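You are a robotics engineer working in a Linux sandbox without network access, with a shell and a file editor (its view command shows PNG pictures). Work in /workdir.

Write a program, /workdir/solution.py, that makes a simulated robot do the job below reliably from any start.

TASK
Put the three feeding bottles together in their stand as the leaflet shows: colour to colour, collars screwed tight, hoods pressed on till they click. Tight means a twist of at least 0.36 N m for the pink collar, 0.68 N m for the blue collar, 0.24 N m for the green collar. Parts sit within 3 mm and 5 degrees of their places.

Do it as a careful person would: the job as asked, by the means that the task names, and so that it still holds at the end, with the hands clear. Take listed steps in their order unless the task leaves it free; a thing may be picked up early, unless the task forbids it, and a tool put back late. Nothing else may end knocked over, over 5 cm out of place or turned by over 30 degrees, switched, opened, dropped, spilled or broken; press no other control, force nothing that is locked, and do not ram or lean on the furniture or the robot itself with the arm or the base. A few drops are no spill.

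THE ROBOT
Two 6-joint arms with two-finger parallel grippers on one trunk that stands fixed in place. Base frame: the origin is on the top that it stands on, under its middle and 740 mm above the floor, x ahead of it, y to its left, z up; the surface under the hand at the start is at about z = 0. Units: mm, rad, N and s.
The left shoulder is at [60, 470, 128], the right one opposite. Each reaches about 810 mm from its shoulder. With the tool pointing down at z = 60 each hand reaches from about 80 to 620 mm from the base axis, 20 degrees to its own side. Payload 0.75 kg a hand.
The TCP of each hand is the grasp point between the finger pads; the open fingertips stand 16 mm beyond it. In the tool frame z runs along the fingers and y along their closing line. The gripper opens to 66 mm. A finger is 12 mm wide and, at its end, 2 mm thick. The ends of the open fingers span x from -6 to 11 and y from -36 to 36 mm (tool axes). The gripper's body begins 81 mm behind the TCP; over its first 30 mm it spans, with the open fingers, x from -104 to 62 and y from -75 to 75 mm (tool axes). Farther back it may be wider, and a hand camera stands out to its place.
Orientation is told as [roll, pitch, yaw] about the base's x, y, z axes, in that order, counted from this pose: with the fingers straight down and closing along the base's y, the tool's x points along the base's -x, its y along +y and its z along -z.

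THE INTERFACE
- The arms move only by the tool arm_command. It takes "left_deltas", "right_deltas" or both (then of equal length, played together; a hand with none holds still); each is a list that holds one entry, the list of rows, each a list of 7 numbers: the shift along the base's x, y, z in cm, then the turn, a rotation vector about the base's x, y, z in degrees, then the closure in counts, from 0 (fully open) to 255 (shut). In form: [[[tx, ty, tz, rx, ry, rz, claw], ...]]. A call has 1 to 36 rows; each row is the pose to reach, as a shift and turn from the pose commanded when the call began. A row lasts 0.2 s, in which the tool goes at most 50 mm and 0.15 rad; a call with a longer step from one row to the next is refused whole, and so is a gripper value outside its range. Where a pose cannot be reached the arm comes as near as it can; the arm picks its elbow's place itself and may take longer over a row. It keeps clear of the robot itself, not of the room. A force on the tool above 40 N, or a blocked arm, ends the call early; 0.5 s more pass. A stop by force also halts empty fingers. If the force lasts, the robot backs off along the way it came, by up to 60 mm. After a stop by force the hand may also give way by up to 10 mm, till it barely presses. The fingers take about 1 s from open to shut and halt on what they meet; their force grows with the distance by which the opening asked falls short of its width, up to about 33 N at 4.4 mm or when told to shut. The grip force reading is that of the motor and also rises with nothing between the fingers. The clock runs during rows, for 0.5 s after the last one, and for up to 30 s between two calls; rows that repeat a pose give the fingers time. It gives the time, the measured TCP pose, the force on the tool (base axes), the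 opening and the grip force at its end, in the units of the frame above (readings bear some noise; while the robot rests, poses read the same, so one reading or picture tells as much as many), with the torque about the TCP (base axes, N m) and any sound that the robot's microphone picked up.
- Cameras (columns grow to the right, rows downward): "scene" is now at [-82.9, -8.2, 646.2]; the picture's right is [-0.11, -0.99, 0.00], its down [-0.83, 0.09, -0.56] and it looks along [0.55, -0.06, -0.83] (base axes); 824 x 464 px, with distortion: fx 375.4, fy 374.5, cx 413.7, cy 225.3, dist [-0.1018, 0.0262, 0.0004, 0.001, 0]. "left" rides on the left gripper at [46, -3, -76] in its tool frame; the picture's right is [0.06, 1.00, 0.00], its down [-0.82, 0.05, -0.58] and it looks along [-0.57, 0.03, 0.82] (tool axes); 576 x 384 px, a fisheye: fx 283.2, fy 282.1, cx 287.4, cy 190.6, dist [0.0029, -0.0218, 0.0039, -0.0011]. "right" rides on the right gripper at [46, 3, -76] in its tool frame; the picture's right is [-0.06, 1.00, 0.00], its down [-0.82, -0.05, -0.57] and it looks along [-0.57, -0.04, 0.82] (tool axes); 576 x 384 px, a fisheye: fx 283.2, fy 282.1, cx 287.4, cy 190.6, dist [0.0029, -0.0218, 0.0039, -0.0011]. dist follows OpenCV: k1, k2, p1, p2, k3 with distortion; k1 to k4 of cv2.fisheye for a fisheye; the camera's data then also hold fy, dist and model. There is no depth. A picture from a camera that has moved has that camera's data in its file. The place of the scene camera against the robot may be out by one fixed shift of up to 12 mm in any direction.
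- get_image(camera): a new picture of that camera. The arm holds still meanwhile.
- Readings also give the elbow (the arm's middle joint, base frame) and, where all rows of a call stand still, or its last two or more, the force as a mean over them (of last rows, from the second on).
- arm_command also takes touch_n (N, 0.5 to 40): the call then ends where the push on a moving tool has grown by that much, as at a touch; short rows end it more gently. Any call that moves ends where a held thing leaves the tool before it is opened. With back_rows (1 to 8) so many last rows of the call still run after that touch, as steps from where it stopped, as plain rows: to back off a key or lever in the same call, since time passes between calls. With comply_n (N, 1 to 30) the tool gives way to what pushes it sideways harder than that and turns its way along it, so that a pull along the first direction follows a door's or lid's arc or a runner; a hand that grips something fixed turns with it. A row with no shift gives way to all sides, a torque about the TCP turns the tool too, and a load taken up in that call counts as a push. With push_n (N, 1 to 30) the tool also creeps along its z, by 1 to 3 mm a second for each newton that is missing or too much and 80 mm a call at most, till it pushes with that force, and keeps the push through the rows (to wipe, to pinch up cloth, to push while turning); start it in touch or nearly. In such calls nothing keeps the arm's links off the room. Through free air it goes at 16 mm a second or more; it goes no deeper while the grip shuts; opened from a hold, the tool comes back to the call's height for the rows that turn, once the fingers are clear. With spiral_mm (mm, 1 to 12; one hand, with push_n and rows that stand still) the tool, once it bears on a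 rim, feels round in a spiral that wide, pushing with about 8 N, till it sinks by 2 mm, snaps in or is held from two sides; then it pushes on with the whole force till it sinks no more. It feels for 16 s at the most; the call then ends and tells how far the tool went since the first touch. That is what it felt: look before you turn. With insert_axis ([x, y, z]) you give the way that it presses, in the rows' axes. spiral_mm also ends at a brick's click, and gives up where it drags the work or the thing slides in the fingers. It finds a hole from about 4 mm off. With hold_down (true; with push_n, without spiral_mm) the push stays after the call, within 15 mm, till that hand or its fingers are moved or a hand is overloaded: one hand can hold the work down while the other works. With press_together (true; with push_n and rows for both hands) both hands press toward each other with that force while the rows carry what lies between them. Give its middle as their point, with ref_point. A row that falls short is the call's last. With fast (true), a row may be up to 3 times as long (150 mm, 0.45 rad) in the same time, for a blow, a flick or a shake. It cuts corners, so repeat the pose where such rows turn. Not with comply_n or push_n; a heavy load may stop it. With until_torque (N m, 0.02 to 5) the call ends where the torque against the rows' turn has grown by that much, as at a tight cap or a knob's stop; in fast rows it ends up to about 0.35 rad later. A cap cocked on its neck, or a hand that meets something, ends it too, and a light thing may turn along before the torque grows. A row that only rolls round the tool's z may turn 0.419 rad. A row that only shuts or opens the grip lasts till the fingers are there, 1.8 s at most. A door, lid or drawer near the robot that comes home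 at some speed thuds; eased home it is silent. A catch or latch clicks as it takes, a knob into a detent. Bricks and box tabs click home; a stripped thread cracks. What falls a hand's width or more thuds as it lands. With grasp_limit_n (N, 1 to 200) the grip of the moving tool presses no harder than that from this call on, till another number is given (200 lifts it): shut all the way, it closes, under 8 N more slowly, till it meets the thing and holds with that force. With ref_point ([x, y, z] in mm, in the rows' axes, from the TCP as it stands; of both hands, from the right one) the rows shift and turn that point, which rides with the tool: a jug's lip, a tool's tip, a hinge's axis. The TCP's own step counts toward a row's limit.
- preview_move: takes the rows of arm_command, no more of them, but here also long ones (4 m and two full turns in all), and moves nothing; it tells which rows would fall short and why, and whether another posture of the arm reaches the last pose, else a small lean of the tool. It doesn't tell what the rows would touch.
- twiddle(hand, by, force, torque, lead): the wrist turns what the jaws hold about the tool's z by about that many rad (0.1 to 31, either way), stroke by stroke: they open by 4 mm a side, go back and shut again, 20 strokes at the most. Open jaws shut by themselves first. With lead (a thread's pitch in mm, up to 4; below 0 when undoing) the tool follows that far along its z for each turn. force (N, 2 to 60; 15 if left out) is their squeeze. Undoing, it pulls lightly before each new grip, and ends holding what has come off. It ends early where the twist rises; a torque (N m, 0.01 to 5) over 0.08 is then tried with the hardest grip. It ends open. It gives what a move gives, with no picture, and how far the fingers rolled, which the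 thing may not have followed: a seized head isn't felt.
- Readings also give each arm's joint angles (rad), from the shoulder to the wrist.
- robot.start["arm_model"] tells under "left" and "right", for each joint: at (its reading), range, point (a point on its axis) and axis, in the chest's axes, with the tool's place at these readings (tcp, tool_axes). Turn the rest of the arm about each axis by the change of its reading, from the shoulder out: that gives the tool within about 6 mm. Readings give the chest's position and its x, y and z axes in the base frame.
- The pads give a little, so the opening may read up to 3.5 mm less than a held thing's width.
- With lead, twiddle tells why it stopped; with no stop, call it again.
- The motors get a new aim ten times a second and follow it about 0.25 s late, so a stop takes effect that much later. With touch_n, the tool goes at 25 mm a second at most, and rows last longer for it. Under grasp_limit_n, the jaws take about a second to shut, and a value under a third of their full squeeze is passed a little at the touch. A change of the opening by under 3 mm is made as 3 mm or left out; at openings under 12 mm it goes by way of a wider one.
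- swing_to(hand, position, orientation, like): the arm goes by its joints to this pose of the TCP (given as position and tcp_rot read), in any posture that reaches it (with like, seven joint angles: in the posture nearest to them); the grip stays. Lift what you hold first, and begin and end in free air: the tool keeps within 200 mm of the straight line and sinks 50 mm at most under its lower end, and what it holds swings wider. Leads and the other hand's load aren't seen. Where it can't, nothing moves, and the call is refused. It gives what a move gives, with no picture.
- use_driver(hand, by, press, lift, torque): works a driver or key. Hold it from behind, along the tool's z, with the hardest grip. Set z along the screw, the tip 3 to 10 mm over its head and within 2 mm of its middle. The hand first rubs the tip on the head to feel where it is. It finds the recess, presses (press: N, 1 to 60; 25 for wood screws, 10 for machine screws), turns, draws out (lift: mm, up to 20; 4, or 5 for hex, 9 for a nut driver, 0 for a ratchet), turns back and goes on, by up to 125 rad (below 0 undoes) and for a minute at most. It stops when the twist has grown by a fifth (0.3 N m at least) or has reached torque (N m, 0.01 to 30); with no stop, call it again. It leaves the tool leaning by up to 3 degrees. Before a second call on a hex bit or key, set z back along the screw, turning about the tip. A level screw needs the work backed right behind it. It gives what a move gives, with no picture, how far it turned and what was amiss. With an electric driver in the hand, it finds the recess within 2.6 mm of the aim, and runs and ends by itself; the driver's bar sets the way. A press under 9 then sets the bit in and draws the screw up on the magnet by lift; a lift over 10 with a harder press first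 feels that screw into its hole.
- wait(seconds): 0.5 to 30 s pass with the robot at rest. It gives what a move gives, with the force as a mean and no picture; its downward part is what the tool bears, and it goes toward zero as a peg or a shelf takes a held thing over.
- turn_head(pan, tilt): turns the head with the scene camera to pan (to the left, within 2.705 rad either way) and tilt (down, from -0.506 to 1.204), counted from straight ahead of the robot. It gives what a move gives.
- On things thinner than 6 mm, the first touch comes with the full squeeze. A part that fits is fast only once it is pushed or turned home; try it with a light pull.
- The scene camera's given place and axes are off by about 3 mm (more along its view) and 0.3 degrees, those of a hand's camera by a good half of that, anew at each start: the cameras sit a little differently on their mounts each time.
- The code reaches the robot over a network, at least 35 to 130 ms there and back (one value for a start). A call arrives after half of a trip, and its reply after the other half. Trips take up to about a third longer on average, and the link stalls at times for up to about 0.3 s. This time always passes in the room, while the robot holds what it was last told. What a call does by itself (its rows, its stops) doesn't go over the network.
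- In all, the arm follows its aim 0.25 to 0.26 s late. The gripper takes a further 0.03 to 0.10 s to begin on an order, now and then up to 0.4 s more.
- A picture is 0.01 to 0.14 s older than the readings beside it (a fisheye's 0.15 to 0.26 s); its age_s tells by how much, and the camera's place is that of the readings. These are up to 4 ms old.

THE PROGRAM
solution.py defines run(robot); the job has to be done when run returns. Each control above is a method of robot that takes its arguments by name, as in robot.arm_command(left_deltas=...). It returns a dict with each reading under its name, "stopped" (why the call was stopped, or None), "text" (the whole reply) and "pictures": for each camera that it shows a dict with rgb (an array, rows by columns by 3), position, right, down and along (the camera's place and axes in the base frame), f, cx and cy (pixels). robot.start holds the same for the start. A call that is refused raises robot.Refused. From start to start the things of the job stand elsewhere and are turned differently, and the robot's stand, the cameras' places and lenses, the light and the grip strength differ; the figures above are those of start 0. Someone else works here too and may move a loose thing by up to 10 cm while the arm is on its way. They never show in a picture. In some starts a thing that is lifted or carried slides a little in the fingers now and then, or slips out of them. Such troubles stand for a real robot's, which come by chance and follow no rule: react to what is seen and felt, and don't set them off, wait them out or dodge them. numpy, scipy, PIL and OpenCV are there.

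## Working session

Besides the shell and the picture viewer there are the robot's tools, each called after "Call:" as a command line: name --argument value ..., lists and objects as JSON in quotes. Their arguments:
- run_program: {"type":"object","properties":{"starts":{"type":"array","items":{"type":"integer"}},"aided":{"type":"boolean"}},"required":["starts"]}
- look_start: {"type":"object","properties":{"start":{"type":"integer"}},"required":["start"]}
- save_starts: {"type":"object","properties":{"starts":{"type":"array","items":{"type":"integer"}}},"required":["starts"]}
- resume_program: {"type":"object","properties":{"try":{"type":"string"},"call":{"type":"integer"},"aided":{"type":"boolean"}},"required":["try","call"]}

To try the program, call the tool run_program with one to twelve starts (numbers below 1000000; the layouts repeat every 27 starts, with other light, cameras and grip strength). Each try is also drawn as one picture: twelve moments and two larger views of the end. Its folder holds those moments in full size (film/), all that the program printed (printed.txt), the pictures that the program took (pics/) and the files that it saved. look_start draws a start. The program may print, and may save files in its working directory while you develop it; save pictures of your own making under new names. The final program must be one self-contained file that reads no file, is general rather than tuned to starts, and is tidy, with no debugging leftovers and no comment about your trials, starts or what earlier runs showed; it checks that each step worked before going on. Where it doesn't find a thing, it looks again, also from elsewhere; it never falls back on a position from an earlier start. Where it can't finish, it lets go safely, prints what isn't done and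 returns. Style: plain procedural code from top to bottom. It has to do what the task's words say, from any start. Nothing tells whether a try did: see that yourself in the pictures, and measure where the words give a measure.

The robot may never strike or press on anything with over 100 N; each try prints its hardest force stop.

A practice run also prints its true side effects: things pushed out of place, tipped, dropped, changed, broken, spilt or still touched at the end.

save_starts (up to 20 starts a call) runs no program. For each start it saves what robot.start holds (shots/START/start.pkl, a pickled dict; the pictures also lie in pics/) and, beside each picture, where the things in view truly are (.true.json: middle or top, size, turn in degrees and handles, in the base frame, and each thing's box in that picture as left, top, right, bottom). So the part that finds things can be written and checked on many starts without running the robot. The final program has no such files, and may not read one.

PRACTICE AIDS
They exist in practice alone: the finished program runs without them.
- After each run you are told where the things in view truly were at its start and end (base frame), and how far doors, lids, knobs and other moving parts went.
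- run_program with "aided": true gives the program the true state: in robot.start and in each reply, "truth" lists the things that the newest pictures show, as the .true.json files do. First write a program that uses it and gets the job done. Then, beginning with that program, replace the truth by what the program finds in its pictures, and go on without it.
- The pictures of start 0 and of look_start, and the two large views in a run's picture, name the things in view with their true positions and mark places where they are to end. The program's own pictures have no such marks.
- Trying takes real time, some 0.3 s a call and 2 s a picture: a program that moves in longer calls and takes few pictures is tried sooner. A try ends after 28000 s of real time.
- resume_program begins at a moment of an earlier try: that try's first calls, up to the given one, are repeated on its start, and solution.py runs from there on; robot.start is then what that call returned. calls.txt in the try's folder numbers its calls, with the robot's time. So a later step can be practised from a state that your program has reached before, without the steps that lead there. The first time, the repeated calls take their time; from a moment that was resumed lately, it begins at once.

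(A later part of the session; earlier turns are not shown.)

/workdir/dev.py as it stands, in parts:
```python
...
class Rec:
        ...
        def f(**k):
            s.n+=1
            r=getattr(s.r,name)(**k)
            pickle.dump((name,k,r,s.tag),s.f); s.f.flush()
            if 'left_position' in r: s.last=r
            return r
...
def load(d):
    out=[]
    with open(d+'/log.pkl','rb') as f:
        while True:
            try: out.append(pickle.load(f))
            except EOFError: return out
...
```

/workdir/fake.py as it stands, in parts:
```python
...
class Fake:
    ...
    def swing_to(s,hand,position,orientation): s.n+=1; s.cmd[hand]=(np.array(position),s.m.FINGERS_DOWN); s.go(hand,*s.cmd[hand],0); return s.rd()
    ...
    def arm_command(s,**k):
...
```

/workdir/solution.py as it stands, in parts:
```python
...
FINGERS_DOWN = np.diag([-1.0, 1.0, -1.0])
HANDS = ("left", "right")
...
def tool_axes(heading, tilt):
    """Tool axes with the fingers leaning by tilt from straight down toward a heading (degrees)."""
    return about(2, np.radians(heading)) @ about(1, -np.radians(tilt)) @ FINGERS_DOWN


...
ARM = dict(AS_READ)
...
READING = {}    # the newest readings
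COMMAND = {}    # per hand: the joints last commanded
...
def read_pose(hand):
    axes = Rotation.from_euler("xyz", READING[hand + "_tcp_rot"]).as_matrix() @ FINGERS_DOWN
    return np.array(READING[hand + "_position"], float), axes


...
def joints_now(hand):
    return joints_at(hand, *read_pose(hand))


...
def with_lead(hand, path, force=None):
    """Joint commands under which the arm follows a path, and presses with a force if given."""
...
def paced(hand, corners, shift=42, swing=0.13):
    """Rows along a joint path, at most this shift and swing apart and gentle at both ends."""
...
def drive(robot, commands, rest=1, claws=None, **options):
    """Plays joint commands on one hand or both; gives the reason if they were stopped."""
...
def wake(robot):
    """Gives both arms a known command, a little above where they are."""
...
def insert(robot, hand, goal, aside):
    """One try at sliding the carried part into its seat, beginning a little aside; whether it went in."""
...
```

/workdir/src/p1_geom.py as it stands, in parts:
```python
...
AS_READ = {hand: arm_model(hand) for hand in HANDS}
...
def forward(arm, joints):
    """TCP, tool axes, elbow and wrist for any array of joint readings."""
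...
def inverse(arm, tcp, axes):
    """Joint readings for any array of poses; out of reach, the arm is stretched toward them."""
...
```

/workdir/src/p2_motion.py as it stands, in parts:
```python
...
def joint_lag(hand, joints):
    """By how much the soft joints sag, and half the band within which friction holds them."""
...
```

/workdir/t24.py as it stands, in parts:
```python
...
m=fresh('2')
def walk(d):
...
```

```bash
cd /workdir; cat fake.py; cat lib.py; cat replay.py
```

```text
"""Development only: a crude stand-in for the robot, to exercise the program's logic."""
import sys,os,pickle,importlib.util,numpy as np,cv2
from scipy.spatial.transform import Rotation
from lib import fresh,start_truth,true_things,true_room
RGB={'pink':(225,110,150),'blue':(50,115,200),'green':(70,165,70),'latex':(215,185,125)}
class Fake:
    class Refused(Exception): pass
    def __init__(s,n,trouble=0):
        s.m=m=fresh('5'); s.g=np.random.default_rng(n); T=start_truth(n); s.T=true_things(m,T); m.ROOM.update(true_room(m,T)); s.trouble=trouble
        st=pickle.load(open(f'/workdir/shots/{n%27}/start.pkl','rb')); s.cam=st['pictures']; m.READING.update(st)
        for h in m.HANDS:
            p,R=m.read_pose(h); cp,cR=m.told_pose(st['pictures'][h]); m.MOUNT[h]=((cp-p)@R,R.T@cR)
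        s.err=s.g.normal(size=42)*m.ERROR_SPREAD*0.5; m.correct_cameras(s.err,[])
        s.cmd={h:m.read_pose(h) for h in m.HANDS}; s.q={h:m.inverse(m.AS_READ[h],*s.cmd[h]) for h in m.HANDS}
        s.w={h:66. for h in m.HANDS}; s.held={h:None for h in m.HANDS}; s.F={h:np.zeros(3) for h in m.HANDS}; s.tz=0; s.t=0; s.heard=None; s.n=0; s.head=(-0.1,0.98); s.worst={}
        s.start=s.rd(); s.start['pictures']={c:s.get_image(c)['pictures'][c] for c in('scene','left','right')}; s.n=0; os.makedirs('pics',exist_ok=True)
    def rd(s,stopped=None):
        m=s.m; r=dict(stopped=stopped,clock=s.t,pictures={},text='')
        if s.heard: r['heard']=s.heard; s.heard=None
        for h in m.HANDS:
            p,R=m.forward(m.AS_READ[h],s.q[h])[:2]; fix=s.held[h] and s.held[h][0]=='fixed'; tz=s.tz*(1 if s.held[h][1]['kind']=='collar' else -1) if fix else 0
            r.update({h+'_position':list(p.round(1)),h+'_tcp_rot':list(Rotation.from_matrix(R@m.FINGERS_DOWN).as_euler('xyz').round(3)),h+'_joint angles':list(np.insert(s.q[h],2,0).round(3)),
                h+'_width':s.w[h],h+'_grip_force':0,h+'_force':list(s.F[h]),h+'_ft_torque':[0,0,tz+s.g.normal(0.03,0.02)]})
        return r
    def pose(s,h): return s.m.forward(s.m.ARM[h],s.q[h])[:2]
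    def stack(s,c): return s.m.stack_of(c,s.T)
    def rings(s): return [t for t in s.T if t['kind']=='ring']
    def rest_z(s,t):
        """height at which the foot comes to rest here, and the ring"""
        m=s.m
        for r in s.rings() if t['kind']!='ring' else []:
            d=np.linalg.norm((t['foot']-r['foot'])[:2]); st=[u for u in s.stack(r['colour']) if u is not t]
            if d<18 and len(st)==m.PARTS.index(t['kind']):
                z=r['foot'][2]+m.SEAT[t['kind']]; c={'bottle':22,'teat':6,'collar':10.5,'hood':6}[t['kind']]
                if d<2 or t['foot'][2]<z+c-1.5: return z,r,True
                return z+c,r,False
        return m.floor_at(t['foot'])-m.lowest_point(t['kind'],t['axis'])+10*(t['kind']=='ring'),None,False
    def release(s,h):
        m=s.m; mode,things=s.held[h][:2]; s.held[h]=None; s.tz=0
        if mode=='fixed': return
        for t in things:
            t.pop('squash',None); z,r,inside=s.rest_z(t)
            if t['foot'][2]-z>15:
                print('FAKE: dropped',m.name_of(t),round(t['foot'][2]-z)); a=s.g.random()*6.3; t['foot']=t['foot']+s.g.normal(0,25,3)
                t['axis']=np.array([np.cos(a),np.sin(a),-0.2*(t['kind']=='teat')]) if t['kind']=='bottle' or (t['kind']!='collar' and s.g.random()<0.5) else m.UP*s.g.choice([1,1,-1]) if t['kind']!='teat' else m.UP; t['axis']=m.unit(t['axis'])
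                for _ in range(50):
                    if m.cylinder_distances(m.hull_points(t)*[1,1,0]+[0,0,20],m.obstacles([u for u in s.T if u is not t])).min()>3: break
                    t['foot']=t['foot']+s.g.normal(0,20,3)
                z,r,inside=m.floor_at(t['foot'])-m.lowest_point(t['kind'],t['axis']),None,False
            t['foot']=np.append(t['foot'][:2],z)
            if m.lean_of(t['axis'])<15: t['axis']=m.UP
            if inside: t['ring']=r['colour']; t['foot']=r['foot']+m.SEAT[t['kind']]*m.UP
    def grip(s,h,claw):
        m=s.m; want=66-0.26*claw; p,R=s.pose(h); c=p+R@m.GRIP_POINT; W={'ring':4.5,'bottle':52,'teat':23,'collar':54.3,'hood':53}
        if s.held[h]:
            if want>s.w[h]+2: s.release(h); s.w[h]=want
            return
        if want<s.w[h]:
            for t in sorted(s.T,key=lambda t:-['ring','bottle','teat','collar','hood'].index(t['kind'])):
                l=(c-t['foot'])@t['axis']; d=c-t['foot']-l*t['axis']; k=t['kind']
                if 2<l<m.HEIGHT[k]-2 and want<W[k] and (abs(np.linalg.norm(d)-30)<9 if k=='ring' else np.linalg.norm(d)<12):
                    s.w[h]=W[k]
                    if t['ring'] and (k!='teat'): s.held[h]=('fixed',t,np.arctan2(-R[0,1],R[1,1])); return
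                    t['ring']=None; ts=s.rings() if k=='ring' else [t]
                    if k!='ring': t['foot']=t['foot']+R[:,1]*(d@R[:,1])
                    s.held[h]=('free',ts,[((u['foot']-p)@R,u['axis']@R) for u in ts]); return
        s.w[h]=want
    def go(s,h,p,R,claw):
        m=s.m; qc=m.inverse(m.AS_READ[h],p,R); sag,band=m.joint_lag(h,qc); band=band*(1+s.g.normal(0,0.12,6)); s.q[h]=np.clip(s.q[h],qc-sag-band,qc-sag+band); s.F[h]=np.zeros(3)
        H=s.held[h]; p,R=s.pose(h)
        if H and H[0]=='free':
            t=H[1][0]; was=t['foot']; t['foot']=np.append((p+R@H[2][0][0])[:2],was[2]); z=s.rest_z(t)[0]; pen=z-(p+R@H[2][0][0])[2]
            if pen>0 and was[2]>z-8: p=p+pen*m.UP; s.q[h]=m.inverse(m.ARM[h],p,R); s.F[h]=pen*1.5*m.UP
            if s.trouble and s.g.random()<0.01 and t['kind']!='ring': H[2][0]=(H[2][0][0]-4*m.UP@R,H[2][0][1]); print('FAKE: slid')
            for u,(f,a) in zip(H[1],H[2]): u['foot']=p+R@f; u['axis']=R@a
            if t['kind']=='teat': t['squash']=np.eye(3)-(1-23/29)*np.outer(R[:,1],R[:,1])
            if s.trouble and s.g.random()<0.004*s.trouble and t['kind']!='ring': print('FAKE: slip'); s.release(h); s.w[h]=0.
        elif H:
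            t=H[1]; pen=t['foot'][2]+{'collar':11,'hood':15}.get(t['kind'],-99)-(p+R@m.GRIP_POINT)[2]
            if t['kind']=='collar':
                a=np.arctan2(-R[0,1],R[1,1]); t['angle']=t.get('angle',0)+np.degrees((H[2]-a+np.pi)%(2*np.pi)-np.pi); s.held[h]=('fixed',t,a)
                s.tz=0.1+max(t['angle']-760,0)*0.06; t['tz']=max(t.get('tz',0),s.tz); t['foot']=np.append(t['foot'][:2],18+117.5-6*min(t['angle']/760,1))
            if pen>0:
                s.q[h]=m.inverse(m.ARM[h],p+pen*m.UP,R); J=m.jacobian(m.ARM[h],s.q[h])[2]; s.F[h]=pen/np.sum(J*J/m.STIFFNESS)*m.UP
                if t['kind']=='hood' and s.F[h][2]>22 and not t.get('snap'): t['snap']=True; s.heard='snap'
        s.grip(h,claw)
        if not s.held[h]:
            c,r=m.arm_balls(h,s.q[h],s.w[h]); gp=p+R@m.GRIP_POINT
            for t in s.T:
                if np.linalg.norm(m.middle_of(t)-gp)>45+(t['kind']=='bottle')*60 and (m.cylinder_distances(c,m.obstacles([t])[:len(m.BULK[t['kind']])])-r).min()<-3: print('FAKE: HIT',h,m.name_of(t),s.n)
    def swing_to(s,hand,position,orientation): s.n+=1; s.cmd[hand]=(np.array(position),s.m.FINGERS_DOWN); s.go(hand,*s.cmd[hand],0); return s.rd()
    def turn_head(s,pan,tilt): s.n+=1; s.head=(pan,tilt); return s.rd()
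    def wait(s,seconds): s.n+=1; s.t+=seconds; return s.rd()
    def arm_command(s,**k):
        m=s.m; s.n+=1; rows={h:np.array(k[h+'_deltas'][0]) for h in m.HANDS if h+'_deltas' in k}; stop=None; tz=s.tz; base=dict(s.cmd)
        assert set(k)<={'left_deltas','right_deltas','until_torque','touch_n','grasp_limit_n'} and len({len(a) for a in rows.values()})==1
        for a in rows.values():
            assert 1<=len(a)<=36 and np.isfinite(a).all() and np.linalg.norm(np.diff(np.vstack([[0,0,0],a[:,:3]]),axis=0),axis=1).max()<5 and 0<=a[:,6].min() and a[:,6].max()<=255
            r=Rotation.from_rotvec(np.vstack([[0,0,0],a[:,3:6]]),degrees=True); assert (r[1:]*r[:-1].inv()).magnitude().max()<0.15
        if s.trouble and len(a)>10 and s.g.random()<0.02*s.trouble:
            loose=[t for t in s.T if not t['ring'] and t['kind']!='ring' and not any(H and H[0]=='free' and H[1][0] is t for H in s.held.values())]
            if loose:
                t=loose[s.g.integers(len(loose))]; u=dict(t,foot=t['foot']+np.append(s.g.uniform(-70,70,2),0))
                if m.on_mat(u['foot'])>30 and m.on_mat(t['foot'])>10 and m.cylinder_distances(m.hull_points(u),m.obstacles([x for x in s.T if x is not t])).min()>8: t['foot']=u['foot']; print('FAKE: moved',m.name_of(t))
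        for i in range(len(a)):
            s.t+=0.2
            for h,a in rows.items():
                s.cmd[h]=(base[h][0]+10*a[i,:3],Rotation.from_rotvec(a[i,3:6],degrees=True).as_matrix()@base[h][1]); s.go(h,*s.cmd[h],a[i,6])
                if s.F[h][2]>min(40,k.get('touch_n',99)): stop='force'
            if 'until_torque' in k and s.tz>max(tz,0.1)+k['until_torque']: stop='torque'
            if stop:
                for h in rows: s.cmd[h]=m.forward(m.AS_READ[h],s.q[h])[:2]
                break
        s.t+=0.6; return s.rd(stop)
    def truth(s):
        m=s.m; out=[]
        for t in s.T:
            if t['kind']!='ring': out.append(dict(name=m.name_of(t).replace('bottle','feeding bottle'),centre=list(m.middle_of(t)),size=1,yaw=0,tilt=round(m.lean_of(t['axis']))))
        a,b,c=s.rings(); d=c['foot']-a['foot']
        return out+[dict(name='bottle stand',centre=list(b['foot']+[0,0,6]),size=1,yaw=np.degrees(np.arctan2(d[1],d[0])),tilt=0)]
    def get_image(s,camera):
        m=s.m; s.n+=1; s.t+=0.1; pic={k:v for k,v in s.cam[camera].items()}
        if camera=='scene':
            A=m.about(2,s.head[0])@m.about(1,s.head[1])@np.array([[0,-1,0],[0,0,-1],[1,0,0.]]).T; P=np.array([-77.1,0.1,652.6])
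        else:
            p,R=m.forward(m.AS_READ[camera],s.q[camera])[:2]; P,A=p+R@m.MOUNT[camera][0],R@m.MOUNT[camera][1]
        pic.update(position=P.round(1),right=A[:,0].round(3),down=A[:,1].round(3),along=A[:,2].round(3)); K=2
        v=dict(camera=camera,told=(P,A),joints=s.q.get(camera),fisheye=camera!='scene',dist=pic['dist'],focal=K*np.array([pic['f'],pic['fy']]),centre=K*(np.array([pic['cx'],pic['cy']])+.5)-.5); v['place'],v['axes']=m.camera_pose(v,s.err)
        H,W=pic['rgb'].shape[:2]; im=np.full((H*K,W*K,3),(160,158,155),np.uint8); E=v['place']
        def paint(Q,C):
            ok=((Q-E)@v['axes'][:,2]).min(1)>(-30 if v['fisheye'] else 60); X=np.round(m.project(v,Q[ok])*16).astype(np.int32)
            for x,c in zip(X,np.broadcast_to(C,(len(Q),3))[ok].tolist()):
                if np.abs(x).max()<16*4000: cv2.fillConvexPoly(im,x,c,8,4)
        def sheet(c,a,b,C,n=10):
            u=np.linspace(-1,1,n+1); g=c+u[:,None,None]*a+u[None,:,None]*b; paint(np.stack([g[:-1,:-1],g[1:,:-1],g[1:,1:],g[:-1,1:]],2).reshape(-1,4,3),np.array(C))
        c,A_,hf=m.ROOM['mat']; sheet(c+[0,0,8],A_[:,0]*150,A_[:,1]*350,(135,150,165),16)
        c,A_,hf=m.ROOM['easel']; sheet((c+A_@[40,0,0])*[1,1,0]+[0,0,2],A_[:,0]*96,A_[:,1]*210,(35,33,30))
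        a,b,c=[r['foot'] for r in s.rings()]; d=m.unit(c-a); sheet(b,d*130,np.cross(m.UP,d)*45,(225,225,222))
        Qs=[];Cs=[]; an=np.arange(33)*np.pi/16; U=np.column_stack([np.cos(an),np.sin(an),0*an])
        for t in s.T+[dict(kind='hood',colour='o',foot=np.array([r[0],r[1],0]),axis=m.UP,squash=np.diag([3.2,3.2,1.6])) for r in m.ROOM['cloth'][::3]]:
            pr=m.PROFILES[t['kind']]; Fr=m.frame_of(t['axis'])
            for (r0,z0),(r1,z1) in zip(pr,np.roll(pr,-1,0)):
                if r0==r1==0 or (t['kind']=='bottle' and z0!=77): continue
                for f0,f1 in zip(*(lambda u:(u[:-1],u[1:]))(np.linspace(0,1,int(np.hypot(r1-r0,z1-z0)/7)+2))):
                    ring=[(U*(r0+(r1-r0)*f)+m.UP*(z0+(z1-z0)*f))@Fr.T@t.get('squash',np.eye(3))+t['foot'] for f in(f0,f1)]
                    Q=np.stack([ring[0][:-1],ring[0][1:],ring[1][1:],ring[1][:-1]],1); N=m.unit(m.unit(U[:-1]+U[1:])*(z1-z0)-m.UP*(r1-r0))@Fr.T; ok=np.sum(N*(E-Q.mean(1)),1)>0
                    Qs.append(Q[ok]); Cs.append(np.outer(0.85+0.15*N[ok,2],RGB.get(t['colour'],(200,115,35))))
            if t['kind']=='bottle' and (m.middle_of(t)-E)@v['axes'][:,2]>20:
                mk=np.zeros(im.shape[:2],np.uint8)
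                for (r0,z0),(r1,z1) in zip(pr[1:-2],pr[2:-1]): cv2.fillConvexPoly(mk,cv2.convexHull(np.round(m.project(v,np.vstack([U*r0+m.UP*z0,U*r1+m.UP*z1])@Fr.T+t['foot'])).astype(np.int32)),1)
                im[mk>0]=np.minimum(im[mk>0].astype(int)+18,255)
        for h in m.HANDS:
            c,r=m.arm_balls(h,s.q[h],s.w[h])
            if h==camera: c,r=c[:m.ON_FINGERS],r[:m.ON_FINGERS]
            d=m.unit(c-E); a=m.unit(np.cross(d,[0.1,0.2,1]))*r[:,None]*0.9; b=np.cross(d,a); Qs.append(np.stack([c+a,c+b,c-a,c-b],1)); Cs.append(np.full((len(c),3),20))
        Q=np.vstack(Qs); C=np.vstack(Cs); o=np.argsort(-np.linalg.norm(Q.mean(1)-E,axis=1)); paint(Q[o],C[o])
        pic['rgb']=np.clip(cv2.resize(im,(W,H),interpolation=cv2.INTER_AREA)+s.g.normal(0,2,(H,W,3)),0,255).astype(np.uint8)
        if os.path.isdir('pics'): cv2.imwrite('pics/%03d_%s.png'%(s.n+1,camera),pic['rgb'][:,:,::-1])
        return dict(pictures={camera:pic},truth=s.truth(),stopped=None)
if __name__=='__main__':
    for n in map(int,sys.argv[2:]):
        os.system(f'rm -rf /tmp/f{n}'); os.makedirs(f'/tmp/f{n}'); os.chdir(f'/tmp/f{n}'); f=Fake(n,float(sys.argv[1]))
        import tracer; sol=fresh(); tracer.install(sol.__dict__); sol.run(f)
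        print(n,'clock %.0f calls %d'%(f.t,f.n),[(len(f.stack(c)),[round(t['tz'],2) for t in f.stack(c) if 'tz' in t],any(t.get('snap') for t in f.stack(c))) for c in f.m.COLOURS],'hits',open('out.txt').read().count('HIT'),flush=True)
import glob,sys,time,json,pickle,os
sys.path.insert(0,'/workdir')
def fresh(upto='9'):
    G={}
    for f in sorted(glob.glob('/workdir/src/p[0-9]*.py')):
        if os.path.basename(f)[1]<=upto: exec(compile(open(f).read(),f,'exec'),G)
    class M: pass
    m=M(); m.__dict__=G; return m
import numpy as np,cv2
from dev import load
from show import sheet,label
def start_truth(s):
    seen={}
    for c in ['scene','left','right']:
        for t in json.load(open(f'/workdir/shots/{s%27}/pics/000_{c}.true.json'))['things']: seen.setdefault((t['name'],tuple(t.get('centre',[0]))),t)
    return list(seen.values())
class One:
    def __init__(s,r): s.r=r
    def get_image(s,camera): return s.r
def log_views(m,L,lo=0,hi=10**9):
    V=[]; st=L[0][2]; m.READING.update(st)
    if not m.MOUNT:
      for h in m.HANDS:
        p,R=m.read_pose(h); cp,cR=m.told_pose(st['pictures'][h]); m.MOUNT[h]=((cp-p)@R,R.T@cR)
    for i,(n,k,r,t) in enumerate(L):
        if 'left_position' in r: m.READING.update(r)
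        if n=='get_image' and lo<=i<=hi: v=m.take_view(One(r),k['camera']); v['i']=i; v['truth']=r.get('truth'); v['tag']=t; V.append(v)
    return V
def draw(m,v,things=None,scale=1):
    im=cv2.resize(v['rgb'],None,fx=scale,fy=scale,interpolation=cv2.INTER_CUBIC)
    for th in (things if things is not None else m.THINGS):
        l=m.seen_outline(v,th)
        for x,c in zip(l['pixels'],l['coloured']): cv2.circle(im,tuple(np.round(((x+.5)*scale-.5)*16).astype(int)),8,(255,255,0) if c else (255,0,0),-1,cv2.LINE_AA,4)
    return im
def truth_points(T):
    out=[]
    for t in T:
        if 'size' not in t: continue
        n=t['name']; c=np.array(t['centre'],float)
        if n=='bottle stand':
            d=np.array([np.cos(np.radians(t['yaw'])),np.sin(np.radians(t['yaw'])),0])
            out+=[(col+' ring',c+85*k*d+[0,0,5],0) for k,col in((-1,'pink'),(0,'blue'),(1,'green'))]
        elif n.split()[-1] in('teat','collar','hood','bottle'): out.append((n.replace('feeding ',''),c,t['tilt']))
    return out
def compare(m,T,things=None):
    rows=[]
    for n,c,tilt in truth_points(T):
        cand=[t for t in (things or m.THINGS) if m.name_of(t)==n]
        if not cand: rows.append((n,None,None)); continue
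        t=min(cand,key=lambda t:np.linalg.norm(m.middle_of(t)-c)); rows.append((n,m.middle_of(t)-c,m.lean_of(t['axis'])-tilt))
    return rows
def restore(s,upto='9',hi=41):
    m=fresh(upto); E,T,R,G,M=pickle.load(open(f'/tmp/cal{s}.pkl','rb')); m.correct_cameras(E,[]); m.THINGS[:]=T; m.ROOM.update(R); m.GAINS.update(G); m.MOUNT.update(M); return m
def crop(m,v,th,size=200,reach=2):
    c=m.project(v,m.middle_of(th)); r=v['focal'][0]*(22+m.HEIGHT[th['kind']]*0.5)/np.linalg.norm(m.middle_of(th)-v['place'])*1.25; k=size/2/r
    A=np.array([[k,0,size/2-k*c[0]],[0,k,size/2-k*c[1]]]); im=cv2.warpAffine(v['rgb'],A,(size,size),flags=cv2.INTER_CUBIC)
    l=m.seen_outline(v,th)
    if len(l['pixels']):
        off,cl=m.find_edges(v,th,l,reach); ok=(cl>0)&(np.abs(off)<0.7+0.7*l['scale'])
        for x,o,q in zip(l['pixels'],ok,cl): cv2.circle(im,tuple(np.round((A@[*x,1])*16).astype(int)),14,(255,255,0) if o else (255,0,0) if q>0 else (0,255,255),-1,cv2.LINE_AA,4)
    return label(im,'%s%d %.2f'%(v['camera'][0],v['i'],m.support([th],[v])[0]))
def aligned(R,T):
    P=np.array([c for (n,c,_),r in zip(truth_points(T),R) if r[1] is not None]); E=np.array([r[1] for r in R if r[1] is not None]); ok=np.linalg.norm(E-np.median(E,0),axis=1)<10
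    w=np.sum(((P-P[ok].mean(0))[:,0]*(E-E[ok].mean(0))[:,1]-(P-P[ok].mean(0))[:,1]*(E-E[ok].mean(0))[:,0])[ok])/np.sum((P-P[ok].mean(0))[ok,:2]**2)
    f=lambda c:E[ok].mean(0)*[1,1,0]+np.cross([0,0,w],c-P[ok].mean(0))
    return f,np.degrees(w)
def true_things(m,T):
    out=[]
    for t in T:
        if 'size' not in t: continue
        n=t['name'].replace('feeding ',''); c=np.array(t['centre'],float)
        if n=='bottle stand':
            d=np.array([np.cos(np.radians(t['yaw'])),np.sin(np.radians(t['yaw'])),0])
            out+=[dict(kind='ring',colour=col,foot=np.append((c+85*k*d)[:2],c[2]-6),axis=np.array([0,0,1.]),ring=None) for k,col in((-1,'pink'),(0,'blue'),(1,'green'))]
        elif n.split()[-1] in('teat','collar','hood','bottle'):
            col,kind=n.split(); a=np.radians(t['tilt'])
            if t['tilt']>60: y=np.radians(t['yaw']); h=np.array([np.cos(y),np.sin(y),0])
            else:
                mt=[u for u in T if u['name']=='bottle mat'][0]; A=m.about(2,np.radians(mt['yaw']-90)); l=(c-mt['centre'])@A; k=int(np.argmax(np.abs(l[:2])-[150,350])); h=A[:,k]*np.sign(l[k])
            ax=h*np.sin(a)+[0,0,np.cos(a)]
            out.append(dict(kind=kind,colour=col,foot=c-ax*m.HEIGHT[kind]/2,axis=ax,ring=None))
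    return out
def true_room(m,T):
    g=lambda n:[t for t in T if n in t['name']]; R={}
    mt=g('bottle mat')[0]; R['mat']=(np.array(mt['centre'][:2]+[0.]),m.about(2,np.radians(mt['yaw']-90)),np.array([150.,350,8]))
    lf=g('leaflet')[0]; c=np.array(lf['centre'][:2]+[0.]); A=m.about(2,np.radians(lf['yaw']-90))
    R['leaflet']=(c+A@[18.5,0,133],A@m.about(1,np.radians(-30)),np.array([4,212,155])); R['easel']=(c+A@[-40,0,110],A,np.array([56,212,110]))
    R['cloth']=[[*s['centre'][:2],h/2,0,0,1,r,h/2] for s in g('shirt') for r,h in ((105,30),(85,75),(62,112))]
    return R
"""Development only: replays a logged try and saves the state at every look as a case."""
import sys,os,pickle,copy,glob,io,contextlib,numpy as np,cv2
from dev import load
from lib import fresh
import tracer
import functools
@functools.lru_cache(None)
def pic_files(d):
    fs=sorted((f for f in glob.glob(d+'/pics/*.png') if '/000_' not in f),key=lambda f:int(os.path.basename(f).split('_')[0]))
    ns=[(i,e[1]['camera']) for i,e in enumerate(load(d)) if e[0]=='get_image']
    assert all(c in os.path.basename(f) for (i,c),f in zip(ns,fs))
    return {i:f for (i,c),f in zip(ns,fs)}
def with_rgb(d,r,n):
    for c,p in r.get('pictures',{}).items():
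        if 'rgb' not in p: p['rgb']=cv2.imread(pic_files(d)[n])[:,:,::-1]
    return r
class Done(BaseException): pass
class Replay:
    class Refused(Exception): pass
    def __init__(s,d): s.d=d; s.L=load(d); s.start=s.L[0][2]; s.n=0
    def __getattr__(s,name):
        def f(**k):
            s.n+=1
            if s.n>=len(s.L): raise Done
            n,a,r,_=s.L[s.n]; assert n==name,(s.n,n,name)
            if 'refused' in r: raise s.Refused(r['refused'])
            return with_rgb(s.d,copy.deepcopy(r),s.n)
        return f
def dump(d):
    G={}; exec(compile(open(d+'/solution.py').read().split('\nimport sys\n')[0],'sol','exec'),G); r=Replay(d); cases=[]; take=G['take_view']
    def tv(robot,camera):
        if r.n>30 and r.L[r.n][0]!='get_image':
            G['READING'].pop('pictures',None); f=sys._getframe(1); names=[]
            while f and len(names)<6: names.append(f.f_code.co_name); f=f.f_back
            cases.append(dict(n=r.n+1,hand=camera,by=[x for x in names if x[0]!='<'],state=pickle.dumps({k:G[k] for k in tracer.STATE})))
        return take(robot,camera)
    G['take_view']=tv
    try:
        with contextlib.redirect_stdout(io.StringIO()): G['run'](r)
    except (Done,r.Refused): pass
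    except AssertionError as e: print('diverged',e)
    pickle.dump(cases,open(d+'/cases.pkl','wb')); print(d,len(cases),r.n,len(r.L),flush=True)
LOGS={}; M=[]
def cases(d): return pickle.load(open(d+'/cases.pkl','rb'))
def set_state(m,state):
    G=m.__dict__
    for k,v in state.items():
        if k=='ERRORS': m.ERRORS[:]=0; m.correct_cameras(v,[])
        elif isinstance(v,list): G[k][:]=v
        elif isinstance(v,dict): G[k].update(v)
        else: G[k]=v
def open_case(m,d,c):
    """sets the state, gives the views and the truth"""
    if d not in LOGS: LOGS.clear(); LOGS[d]=load(d)
    L=LOGS[d]; set_state(m,pickle.loads(c['state'])); V=[]; T=[]; n=c['n']
    while n<len(L) and L[n][0]=='get_image':
        r=with_rgb(d,copy.deepcopy(L[n][2]),n)
        class One:
            def get_image(s,camera): return r
        v=m.take_view(One(),L[n][1]['camera']); v['i']=n; V.append(v); T+=[t for t in r.get('truth') or [] if 'size' in t]; n+=1
    return V,T
def case_at(m,d,n): 
    c=[c for c in cases(d) if c['n']<=n][-1]; return open_case(m,d,c)
def true_of(m,t,T):
    c=[u for u in T if u['name']==m.name_of(t).replace('bottle','feeding bottle')]
    return min(c,key=lambda u:np.linalg.norm(m.middle_of(t)-u['centre'])) if c else None
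if __name__=='__main__':
    for d in sys.argv[1:]: dump(d)
```

```bash
cd /workdir; cat > t25.py <<'EOF'
from t24 import *
for s in map(int,sys.argv[1:]):
    d=f'runs/020_start{s}'; last={h:np.zeros(3) for h in m.HANDS}; ev={h:[] for h in m.HANDS}
    print('start',s)
    for n,h,k,r,P,dt in walk(d):
        if h is None: continue
        if r['stopped']: ev[h].append('%d:%s'%(n,r['stopped'][:14])); continue
        if len(P)<9 or r[h+'_width']<60 or 'until_torque' in k or np.array(k[h+'_deltas'][0])[:,6].max()>0: continue
        q=np.delete(r[h+'_joint angles'],2); qc=m.inverse(m.AS_READ[h],*P[-1]); sag,band=m.joint_lag(h,q)
        e=m.forward(m.AS_READ[h],q+sag)[0]-P[-1][0]
        if np.abs(np.array(k[h+'_deltas'][0])[-1,:3]).max()<9: continue
        if np.linalg.norm(e-last[h])>11 or ev[h]: print('  ',n,h[0],e.round(),'elbow %.2f'%q[2],ev[h])
        last[h]=e; ev[h]=[]
EOF
python3 t25.py 3 5 9 2>&1 | cut -c1-200 | tail -70
```

```text
start 3
   170 l [ 3.00 -6.00 16.00] elbow 1.90 ['153:stopped in row']
   328 r [ 3.00  1.00 18.00] elbow 1.87 ['318:stopped in row']
   353 r [ 13.00  18.00 -31.00] elbow 2.00 []
   375 r [ 3.00  3.00 13.00] elbow 1.91 ['368:stopped in row']
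   440 r [ 3.00  3.00 13.00] elbow 1.90 ['420:stopped in row']
   521 l [-10.00 -16.00  37.00] elbow 1.84 []
   836 l [ 3.00 -2.00  9.00] elbow 1.90 ['833:stopped in row']
start 5
   319 r [ 3.00  2.00 17.00] elbow 1.86 ['310:stopped in row']
   378 r [ 3.00  3.00 14.00] elbow 1.89 ['367:stopped in row']
   435 r [ 2.00  4.00 11.00] elbow 1.89 ['426:stopped in row']
   439 l [ -5.00 -11.00  20.00] elbow 1.89 []
   677 r [ 52.00 360.00   9.00] elbow 0.28 []
start 9
   300 l [ 2.00 -3.00 12.00] elbow 1.89 ['297:stopped in row']
   472 l [  3.00 -12.00  15.00] elbow 1.90 []
   558 r [ 3.00  1.00 15.00] elbow 1.87 ['545:stopped in row']
   634 r [ 2.00  1.00 17.00] elbow 1.87 ['626:stopped in row']
   638 l [ -5.00 -23.00  40.00] elbow 1.99 []
   702 l [3.00 1.00 7.00] elbow 1.89 ['699:stopped in row']
   706 l [ 7.00  3.00 18.00] elbow 1.94 []
```

```bash
cd /workdir; sed -i 's/>11 or ev\[h\]/>float(os.environ.get("TH",11)) or ev[h]/' t25.py; TH=5 python3 t25.py 5 2>&1 | cut -c1-200 | awk '$1>270' | head -60; python3 t24.py runs/020_start5 655 680 2>&1 | tail -30 | cut -c1-200; python3 - <<'EOF'
from dev import load
L=load('runs/020_start5')
for n,(name,k,r,_) in enumerate(L):
    if r.get('stopped'): print(n,r['text'][:1500]); break
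EOF
```

```text
start 5
   271 r [ 1.00 -4.00  4.00] elbow 0.49 []
   319 r [ 3.00  2.00 17.00] elbow 1.86 ['310:stopped in row']
   330 r [ 1.00 -3.00 18.00] elbow 0.58 []
   378 r [ 3.00  3.00 14.00] elbow 1.89 ['367:stopped in row']
   435 r [ 2.00  4.00 11.00] elbow 1.89 ['426:stopped in row']
   439 l [ -5.00 -11.00  20.00] elbow 1.89 []
   440 r [ 3.00  1.00 15.00] elbow 1.89 []
   552 l [-7.00 -4.00 21.00] elbow 1.13 []
   584 r [-2.00 -1.00 13.00] elbow 0.95 []
   624 r [ 3.00  3.00 10.00] elbow 1.91 []
   656 l [ -4.00 -10.00  19.00] elbow 1.89 []
   677 r [ 52.00 360.00   9.00] elbow 0.28 []
656 l 16 4.7s pos-cmd [ -5.00 -10.00  15.00] q [ 0.07 -0.39  1.89  0.12  1.61 -1.03] q-qc [ 0.02 -0.00 -0.05  0.03  0.06  0.00] F [ 3.00 -1.00  2.00] 
657 r 21 4.8s pos-cmd [2.00 0.00 1.00] q [ 0.92  0.60  0.62 -0.00  1.95 -2.52] q-qc [-0.02  0.08 -0.15  0.04  0.12 -0.03] F [-6.00 -9.00 -6.00] 
661 r 8 3.0s pos-cmd [ 3.00  2.00 -6.00] q [ 0.92  0.52  1.00 -0.00  1.65 -2.53] q-qc [-0.02  0.07 -0.10  0.04  0.10 -0.05] F [5.00 8.00 2.00] 
662 r 2 1.0s pos-cmd [ 3.00  1.00 -6.00] q [ 0.92  0.51  1.05 -0.01  1.63 -2.53] q-qc [-0.02  0.06 -0.08  0.04  0.08 -0.05] F [5.00 8.00 2.00] 
663 r 2 1.9s pos-cmd [ 2.00  2.00 -6.00] q [ 0.92  0.51  1.05 -0.01  1.63 -2.53] q-qc [-0.02  0.06 -0.08  0.04  0.08 -0.04] F [4.00 5.00 2.00] 
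664 r 2 1.0s pos-cmd [-1.00  2.00  6.00] q [ 0.91  0.54  1.00  0.01  1.70 -2.55] q-qc [-0.01  0.04 -0.08  0.03  0.08 -0.03] F [-4.00 -5.00  1.00] 
665 r 2 0.9s pos-cmd [-0.00  3.00 14.00] q [ 0.91  0.54  1.00  0.01  1.70 -2.56] q-qc [-0.01  0.03 -0.09  0.04  0.08 -0.04] F [0.00 1.00 9.00] 
666 r 2 1.0s pos-cmd [-0.00  5.00 20.00] q [ 0.91  0.54  1.00  0.01  1.70 -2.56] q-qc [-0.01  0.02 -0.10  0.04  0.09 -0.04] F [ 0.00  2.00 15.00] 
667 r 2 1.0s pos-cmd [ 0.00  7.00 26.00] q [ 0.91  0.54  1.00  0.01  1.69 -2.56] q-qc [-0.01  0.01 -0.11  0.05  0.08 -0.04] F [ 3.00  5.00 22.00] 
668 r 2 1.0s pos-cmd [ 0.00  8.00 30.00] q [ 0.91  0.54  1.01  0.01  1.69 -2.56] q-qc [-0.01  0.00 -0.11  0.05  0.08 -0.04] F [ 3.00  5.00 22.00] 
669 r 2 1.0s pos-cmd [ 0.00 10.00 33.00] q [ 0.92  0.55  1.01  0.00  1.68 -2.56] q-qc [-0.01 -0.00 -0.11  0.04  0.07 -0.04] F [ 4.00  7.00 26.00] ['heard']
670 r 2 1.0s pos-cmd [ 0.00 -0.00 -9.00] q [ 0.91  0.55  0.99  0.02  1.71 -2.56] q-qc [-0.01  0.07 -0.08  0.03  0.09 -0.04] F [-1.00 -2.00 -1.00] 
671 r 2 1.2s pos-cmd [ 0.00  1.00 -9.00] q [ 0.91  0.55  0.99  0.02  1.70 -2.56] q-qc [-0.01  0.07 -0.08  0.04  0.08 -0.04] F [ 3.00  4.00 -0.00] 
672 r 8 1.8s pos-cmd [-2.00  2.00 -3.00] q [ 0.89  0.82  0.26  0.08  2.21 -2.55] q-qc [-0.01  0.15 -0.26  0.05  0.17 -0.02] F [-2.00 -3.00 -1.00] 
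676 l 4 2.0s pos-cmd [-8.00 -9.00 16.00] q [ 0.06 -0.39  1.89  0.12  1.61 -1.03] q-qc [ 0.01 -0.01 -0.04  0.03  0.06 -0.01] F [0.00 0.00 2.00] 
677 r 22 0.9s pos-cmd [ 53.00 361.00  -3.00] q [ 0.88  0.81  0.28  0.09  2.21 -2.54] q-qc [ 0.77  1.19 -1.64  0.08  0.65 -1.51] F [-2.00 -3.00 -1.00] 
310 clock: 467.8
left_position: [542.8, -73.6, 108.9]
left_tcp_rot: [-0.749, -1.487, -0.708]
left_force: [-0.5, 0.8, 0.5]
left_ft_torque: [0.17, 0.08, 0.43]
left_width: 52.4
left_grip_force: 32.0
left_joint angles: [0.644, 1.072, 0.0, 0.833, 1.796, 0.84, -1.909]
left_elbow: [292.9, 295.0, 219.0]
right_position: [531.5, -89.3, 148.1]
right_tcp_rot: [0.014, -0.534, 0.267]
right_force: [4.8, 5.4, 4.3]
right_ft_torque: [-0.26, 0.17, -0.63]
right_width: 54.2
right_grip_force: 32.6
right_joint angles: [0.754, 0.581, 0.0, 1.075, -0.269, 1.016, 0.569]
right_elbow: [216.9, -323.1, 346.0]
right joints allow a turn about the tool's z of: [2.443, -3.491]
chest position: [0.0, -0.0, 127.9]
chest axes: [[1.0, 0.0, 0.0001], [0.0, 1.0, 0.0], [-0.0001, 0.0, 1.0]]
head pan, tilt: [0.0, 0.901]
stopped in row 19 (right hand): the torque grew by the amount asked; the commanded pose is now the measured one
```

```bash
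cd /workdir; python3 - <<'EOF'
import glob,os,numpy as np
from dev import load
t0=min(os.path.getmtime(f) for f in glob.glob('runs/020_*/ck*.pkl'))
for s in range(10):
    d=f'runs/020_start{s}'; L=load(d); fs=sorted(glob.glob(d+'/ck*.pkl')); out=[]
    def clock(n):
        while 'clock' not in L[n][2]: n-=1
        return L[n][2]['clock']
    pts=[(int(f[-8:-4]),os.path.getmtime(f)-t0) for f in fs]
    pts=pts[::5]+pts[-1:]
    print(s,len(L),sum(e[0]=='get_image' for e in L),' '.join('%d:%.0f/%.0f'%(n,clock(min(n,len(L)-1)),t) for n,t in pts))
EOF
```

```text
0 288 137 32:34/66 128:168/709 280:378/2068
1 535 208 32:33/0 160:203/913 377:623/5017 533:797/6009
2 576 233 32:34/11 144:200/906 530:927/6229 574:984/6607
3 976 415 32:36/61 137:184/784 260:339/1657 577:909/6868 786:1134/7756
4 510 232 32:36/11 161:224/1037 509:690/3913
5 678 252 32:34/76 136:180/804 260:336/1719 534:904/6997 675:1056/7726 676:1058/7731
6 382 145 32:34/46 138:178/786 363:552/3868 381:577/3999
7 295 143 32:35/1 126:158/644 294:385/1935
8 513 220 32:35/83 186:234/1156 511:675/3505 511:675/3505
9 791 328 32:34/83 155:204/916 503:615/3616 772:1093/7759 789:1114/7846
```

View /workdir/runs/020_start5/film.png

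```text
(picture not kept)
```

```bash
cd /workdir; cat runs/020_start5/printed.txt | tail -20; ls runs/020_start5/film; cat layouts.txt | head -30 | cut -c1-260
```

```text
setbacks 3 undone 0
00_0s.png
01_158s.png
02_290s.png
03_494s.png
04_679s.png
05_830s.png
06_881s.png
07_941s.png
08_961s.png
09_1005s.png
10_1021s.png
11_1058s.png
--- start 0
  blue collar              [629, 285, 20] yaw 0.0 tilt 0 [56.0, 56.0, 23.0]
  blue feeding bottle      [378, -466, 27] yaw 174.0 tilt 90 [54.0, 54.0, 125.0]
  blue hood                [492, 346, 29] yaw 138.0 tilt 12 [54.0, 54.0, 48.0]
  bottle leaflet           [198, -30, 133] yaw 93.0 tilt 0 [420.0, 193.0, 265.0]
  bottle mat               [502, -20, 4] yaw 90.0 tilt 0 [700.0, 300.0, 8.0]
  bottle stand             [467, -20, 24] yaw 90.0 tilt 0 [260.0, 90.0, 32.0]
  green collar             [359, -78, 20] yaw 104.0 tilt 0 [56.0, 56.0, 23.0]
  green feeding bottle     [442, -228, 71] yaw -77.0 tilt 0 [54.0, 54.0, 125.0]
  green hood               [373, 184, 32] yaw 49.0 tilt 0 [54.0, 54.0, 48.0]
  latex teat               [522, -268, 31] yaw 8.0 tilt 0 [41.0, 41.0, 46.0]
  latex teat               [665, -15, 27] yaw 117.0 tilt 27 [41.0, 41.0, 46.0]
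  latex teat               [666, -169, 27] yaw -10.0 tilt 23 [41.0, 41.0, 46.0]
  orange t-shirt           [313, 508, 32] yaw None tilt None None
  pink collar              [461, 182, 20] yaw -168.0 tilt 0 [56.0, 56.0, 23.0]
  pink feeding bottle      [398, 300, 71] yaw 147.0 tilt 0 [54.0, 54.0, 125.0]
  pink hood                [613, -355, 32] yaw 48.0 tilt 0 [54.0, 54.0, 48.0]
--- start 1
  blue collar              [590, 234, 20] yaw -14.0 tilt 0 [56.0, 56.0, 23.0]
  blue feeding bottle      [407, -334, 71] yaw 141.0 tilt 0 [54.0, 54.0, 125.0]
  blue hood                [499, 294, 32] yaw 37.0 tilt 0 [54.0, 54.0, 48.0]
  bottle leaflet           [195, -86, 133] yaw 95.0 tilt 0 [420.0, 193.0, 265.0]
  bottle mat               [510, -25, 4] yaw 91.0 tilt 0 [700.0, 300.0, 8.0]
  bottle stand             [475, -26, 24] yaw 91.0 tilt 0 [260.0, 90.0, 32.0]
  green collar             [659, -62, 20] yaw -101.0 tilt 0 [56.0, 56.0, 23.0]
  green feeding bottle     [457, -214, 71] yaw -133.0 tilt 0 [54.0, 54.0, 125.0]
  green hood               [434, 154, 32] yaw -75.0 tilt 0 [54.0, 54.0, 48.0]
  latex teat               [388, -49, 31] yaw -163.0 tilt 0 [41.0, 41.0, 46.0]
  latex teat               [614, -263, 31] yaw 91.0 tilt 0 [41.0, 41.0, 46.0]
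  latex teat               [621, -200, 31] yaw -45.0 tilt 0 [41.0, 41.0, 46.0]
```

View /workdir/start0/pics/000_scene.png

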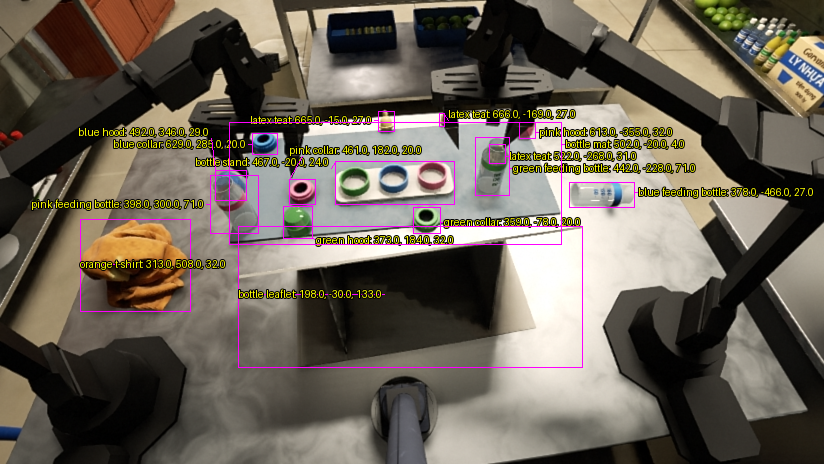

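```bash
cd /workdir; python3 - <<'EOF'
import json
j=json.load(open('shots/0/pics/000_scene.true.json'))
print(j.keys())
for k,v in j.items():
    if k!='things': print(k,str(v)[:600])
for t in j['things']:
    if 'stand' in t['name'] or 'mat' in t['name']: print(t)
EOF
cat exp.py | head -40; cat dev.py | head -60
```

```text
dict_keys(['time_s', 'things'])
time_s 0.0
{'name': 'bottle stand', 'centre': [467.0, -20.0, 24.0], 'size': [260.0, 90.0, 32.0], 'yaw': 90.0, 'tilt': 0, 'foot_top_z': [8.0, 40.0], 'box': [335, 161, 454, 204]}
{'name': 'bottle mat', 'centre': [502.0, -20.0, 4.0], 'size': [700.0, 300.0, 8.0], 'yaw': 90.0, 'tilt': 0, 'foot_top_z': [0.0, 8.0], 'box': [229, 122, 561, 244]}
from dev import *
d=np.radians; Z=np.array([0,0,1.])
CAL={}; DIR={h:np.zeros(6) for h in SIDE}
KQ=np.array([43,265,227,10.5,37,10.4])
def setup(robot,s):
    r=init(robot); C=pickle.load(open('/workdir/calib.pkl','rb'))
    for h in SIDE: CAL[h]=C[s,h][0]
    return r
def tfk(h,q):
    X=CAL[h]; p,R,_,_=fk(h,q+d(X[0])); B=Rot.from_rotvec(X[2,3:],degrees=True).as_matrix()
    return B@(p-shoulder(h))+shoulder(h)+X[2,:3],B@R
def tik(h,p,R):
    X=CAL[h]; B=Rot.from_rotvec(X[2,3:],degrees=True).as_matrix()
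    q=ik(h,B.T@(p-shoulder(h)-X[2,:3])+shoulder(h),B.T@R)
    return None if q is None else q-d(X[0])
def qnow(r,h): return ik(h,*pose(r.last,h))
def now(r,h): return tfk(h,qnow(r,h))
def lead(h,q,s):
    p,R,e,w=fk(h,q); reach=np.linalg.norm(((w+p)/2-shoulder(h))[:2])
    b=-(reach-100)/520*0.022
    return np.array([0,b,-0.012,0,-0.002,0])+s*np.array([.0045,-0.65*b,.006,.004,.004,.005])
def follow(r,h,poses,hold=1,force=None,**k):
    q0=qnow(r,h); path=[]; s=DIR[h]
    for p,R in poses:
        q=tik(h,p,R); dq=q-q0; s=np.where(np.abs(dq)>0.0007,np.sign(dq),s); q0=q
        ex=0 if force is None else jac(h,q).T@force/KQ
        path.append(fk(h,q+lead(h,q,s)+ex)[:2])
    DIR[h]=s
    return send(r,h,path+[path[-1]]*hold,**k)
def straight(r,h,p,R=None,step=20,**k):
    p0,R0=now(r,h); p=np.array(p,float); R=R0 if R is None else R
    rv=Rot.from_matrix(R@R0.T).as_rotvec(); n=int(max(np.linalg.norm(p-p0)/step,np.linalg.norm(rv)/0.1))+1
    return follow(r,h,[(p0+(p-p0)*i/n,Rot.from_rotvec(rv*i/n).as_matrix()@R0) for i in range(1,n+1)],**k)
def swing(r,h,p,R,**k):
    q0=qnow(r,h); q1=tik(h,np.array(p,float),R); n=int(max(np.linalg.norm(p-now(r,h)[0])/22,np.abs(q1-q0).sum()/0.11))+1
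    return follow(r,h,[tfk(h,q0+(q1-q0)*i/n) for i in range(1,n+1)],**k)
def settle(r,h,p,R,tol=0.7,n=6):
    qd=tik(h,np.array(p,float),R); log=[]
    for i in range(n+1):
        q=qnow(r,h); e=p-now(r,h)[0]; log.append(round(float(np.linalg.norm(e)),1))
import numpy as np, pickle, atexit
from kin import *
np.set_printoptions(precision=3,suppress=True,linewidth=200)
class Rec:
    def __init__(s, robot):
        s.r=robot; s.start=robot.start; s.Refused=robot.Refused; s.n=0; s.f=open('log.pkl','wb'); s.last=robot.start; s.tag=''
        pickle.dump(('start',{},robot.start,''),s.f)
    def __getattr__(s,name):
        def f(**k):
            s.n+=1
            r=getattr(s.r,name)(**k)
            pickle.dump((name,k,r,s.tag),s.f); s.f.flush()
            if 'left_position' in r: s.last=r
            return r
        return f
def load(d):
    out=[]
    with open(d+'/log.pkl','rb') as f:
        while True:
            try: out.append(pickle.load(f))
            except EOFError: return out
CMD={}; CLAW={'left':0,'right':0}
def init(robot):
    r=Rec(robot)
    for h in SIDE: CMD[h]=pose(r.start,h)
    return r
def rows_to(hand, path, claw):
    p0,R0=CMD[hand]
    return [[float(v) for v in list((p-p0)/10)+list(Rot.from_matrix(R@R0.T).as_rotvec(degrees=True))]+[claw] for p,R in path]
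def send(r,hand,path,claw=None,**k):
    if claw is not None: CLAW[hand]=claw
    fine=[]; p0,R0=CMD[hand]
    for p,R in path:
        rv=Rot.from_matrix(R@R0.T).as_rotvec(); n=int(max(np.linalg.norm(p-p0)/45,np.linalg.norm(rv)/0.14))+1
        fine+=[(p0+(p-p0)*i/n,Rot.from_rotvec(rv*i/n).as_matrix()@R0) for i in range(1,n+1)]; p0,R0=p,R
    path=fine
    for i in range(0,len(path),36):
        part=path[i:i+36]
        rd=r.arm_command(**{hand+'_deltas':[rows_to(hand,part,CLAW[hand])]},**k)
        CMD[hand]=part[-1]
        extra=[l for l in rd['text'].split('\n') if not l.startswith(('left_','right_','chest','head','clock')) and 'joints allow' not in l]
        if extra or rd['stopped']: print('   !',r.n,rd['stopped'],extra)
        if rd['stopped']:
            CMD[hand]=pose(rd,hand); break
    return rd
def line(r,hand,p,R=None,step=25,hold=0,**k):
    p0,R0=CMD[hand]; p=np.array(p,float)
    if R is None: R=R0
    rv=Rot.from_matrix(R@R0.T).as_rotvec()
    n=int(max(np.linalg.norm(p-p0)/step,np.linalg.norm(rv)/0.13))+1
    path=[(p0+(p-p0)*i/n,Rot.from_rotvec(rv*i/n).as_matrix()@R0) for i in range(1,n+1)]
    return send(r,hand,path+[path[-1]]*hold,**k)
def jmove(r,hand,p,R,hold=0,**k):
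    q0=ik(hand,*CMD[hand]); q1=ik(hand,np.array(p,float),R)
    if q1 is None: print('unreachable',hand,p); return None
    n=2
    while True:
        path=[fk(hand,q0+(q1-q0)*i/n)[:2] for i in range(n+1)]
        if all(np.linalg.norm(a[0]-b[0])<35 and Rot.from_matrix(a[1]@b[1].T).magnitude()<0.14 for a,b in zip(path,path[1:])): break
        n+=1
```

```bash
cd /workdir; cat src/p1* src/p2* > solution.py; cat >> solution.py <<'EOF'

import sys; sys.path.insert(0,'/workdir'); import dev
def run(robot):
    sys.stdout=open('out.txt','w'); np.set_printoptions(precision=2,suppress=True,linewidth=200)
    def tell(tag):
        ex=[l for l in READING['text'].split('\n') if not l.startswith(('left_','right_','chest','head','clock')) and 'joints allow' not in l]
        print(tag,'t %.1f'%READING['clock'],*['%s %s q-qc %s'%(h[0],(read_pose(h)[0]-forward(AS_READ[h],COMMAND[h])[0]).round(1),(joints_now(h)-COMMAND[h])) for h in HANDS],'elbow',READING['right_joint angles'][3],READING['stopped'],ex,[k for k in READING if not k.startswith(('left','right','chest','head'))],flush=True)
    def go(h,p,R,**k): return drive(robot,{h:with_lead(h,paced(h,[joints_now(h),inverse(ARM[h],np.array(p,float),R)]))},**k)
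    def rows(h,R,**k):
        READING.update(robot.arm_command(**{h+'_deltas':[R]},**k))
    wake(robot); tell('wake')
    go('left',[480,200,260],tool_axes(-35,30)); go('right',[400,-250,260],tool_axes(35,10)); tell('placed')
    for i in range(3):
        old=COMMAND['left'].copy(); go('right',[400+60*(1-i%2),-250,260],tool_axes(35,10),touch_n=0.5); tell('touch')
    go('left',[480,260,300],tool_axes(-35,30)); tell('left moved')
    for h in HANDS:
        p,R=forward(AS_READ[h],COMMAND[h])[:2]; e=Rotation.from_matrix(R@FINGERS_DOWN).as_euler('xyz')
        READING.update(robot.swing_to(hand=h,position=p.tolist(),orientation=e.tolist(),like=READING[h+'_joint angles'])); tell('swing '+h)
    R=tool_axes(40,15); q=inverse(ARM['right'],np.array([400.,-200,260]),R)
    def at(el):
        lo,hi=0,300
        for _ in range(30):
            s=(lo+hi)/2; qq=inverse(ARM['right'],np.array([400+0.7*s,-200+0.7*s,260]),R)
            lo,hi=(s,hi) if qq[2]>el else (lo,s)
        return np.array([400+0.7*s,-200+0.7*s,260])
    print('preview',robot.preview_move(right_deltas=[[[1,0,0,0,0,0,0],[50,0,0,0,0,0,0]]]))
    for el in (0.45,0.35,0.27,0.21):
        go('right',at(el),R); tell('at %.2f'%el)
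        go('right',[400,-200,260],R); tell('back')
    go('right',at(0.5),R); tell('at 0.5')
    rows('right',[[0.7*k,0.7*k,0,0,0,0,0] for k in (1,2,3,3)]); tell('beyond')
    rows('right',[[-0.7*k,-0.7*k,0,0,0,0,0] for k in (1,2,3,3)]); tell('return')
    go('right',[400,-200,260],R); tell('back')
    h='right'; p,R_=forward(AS_READ[h],COMMAND[h])[:2]; e=Rotation.from_matrix(R_@FINGERS_DOWN).as_euler('xyz')
    READING.update(robot.swing_to(hand=h,position=p.tolist(),orientation=e.tolist(),like=READING[h+'_joint angles'])); tell('swing '+h)
EOF
```

```text
(no output)
```

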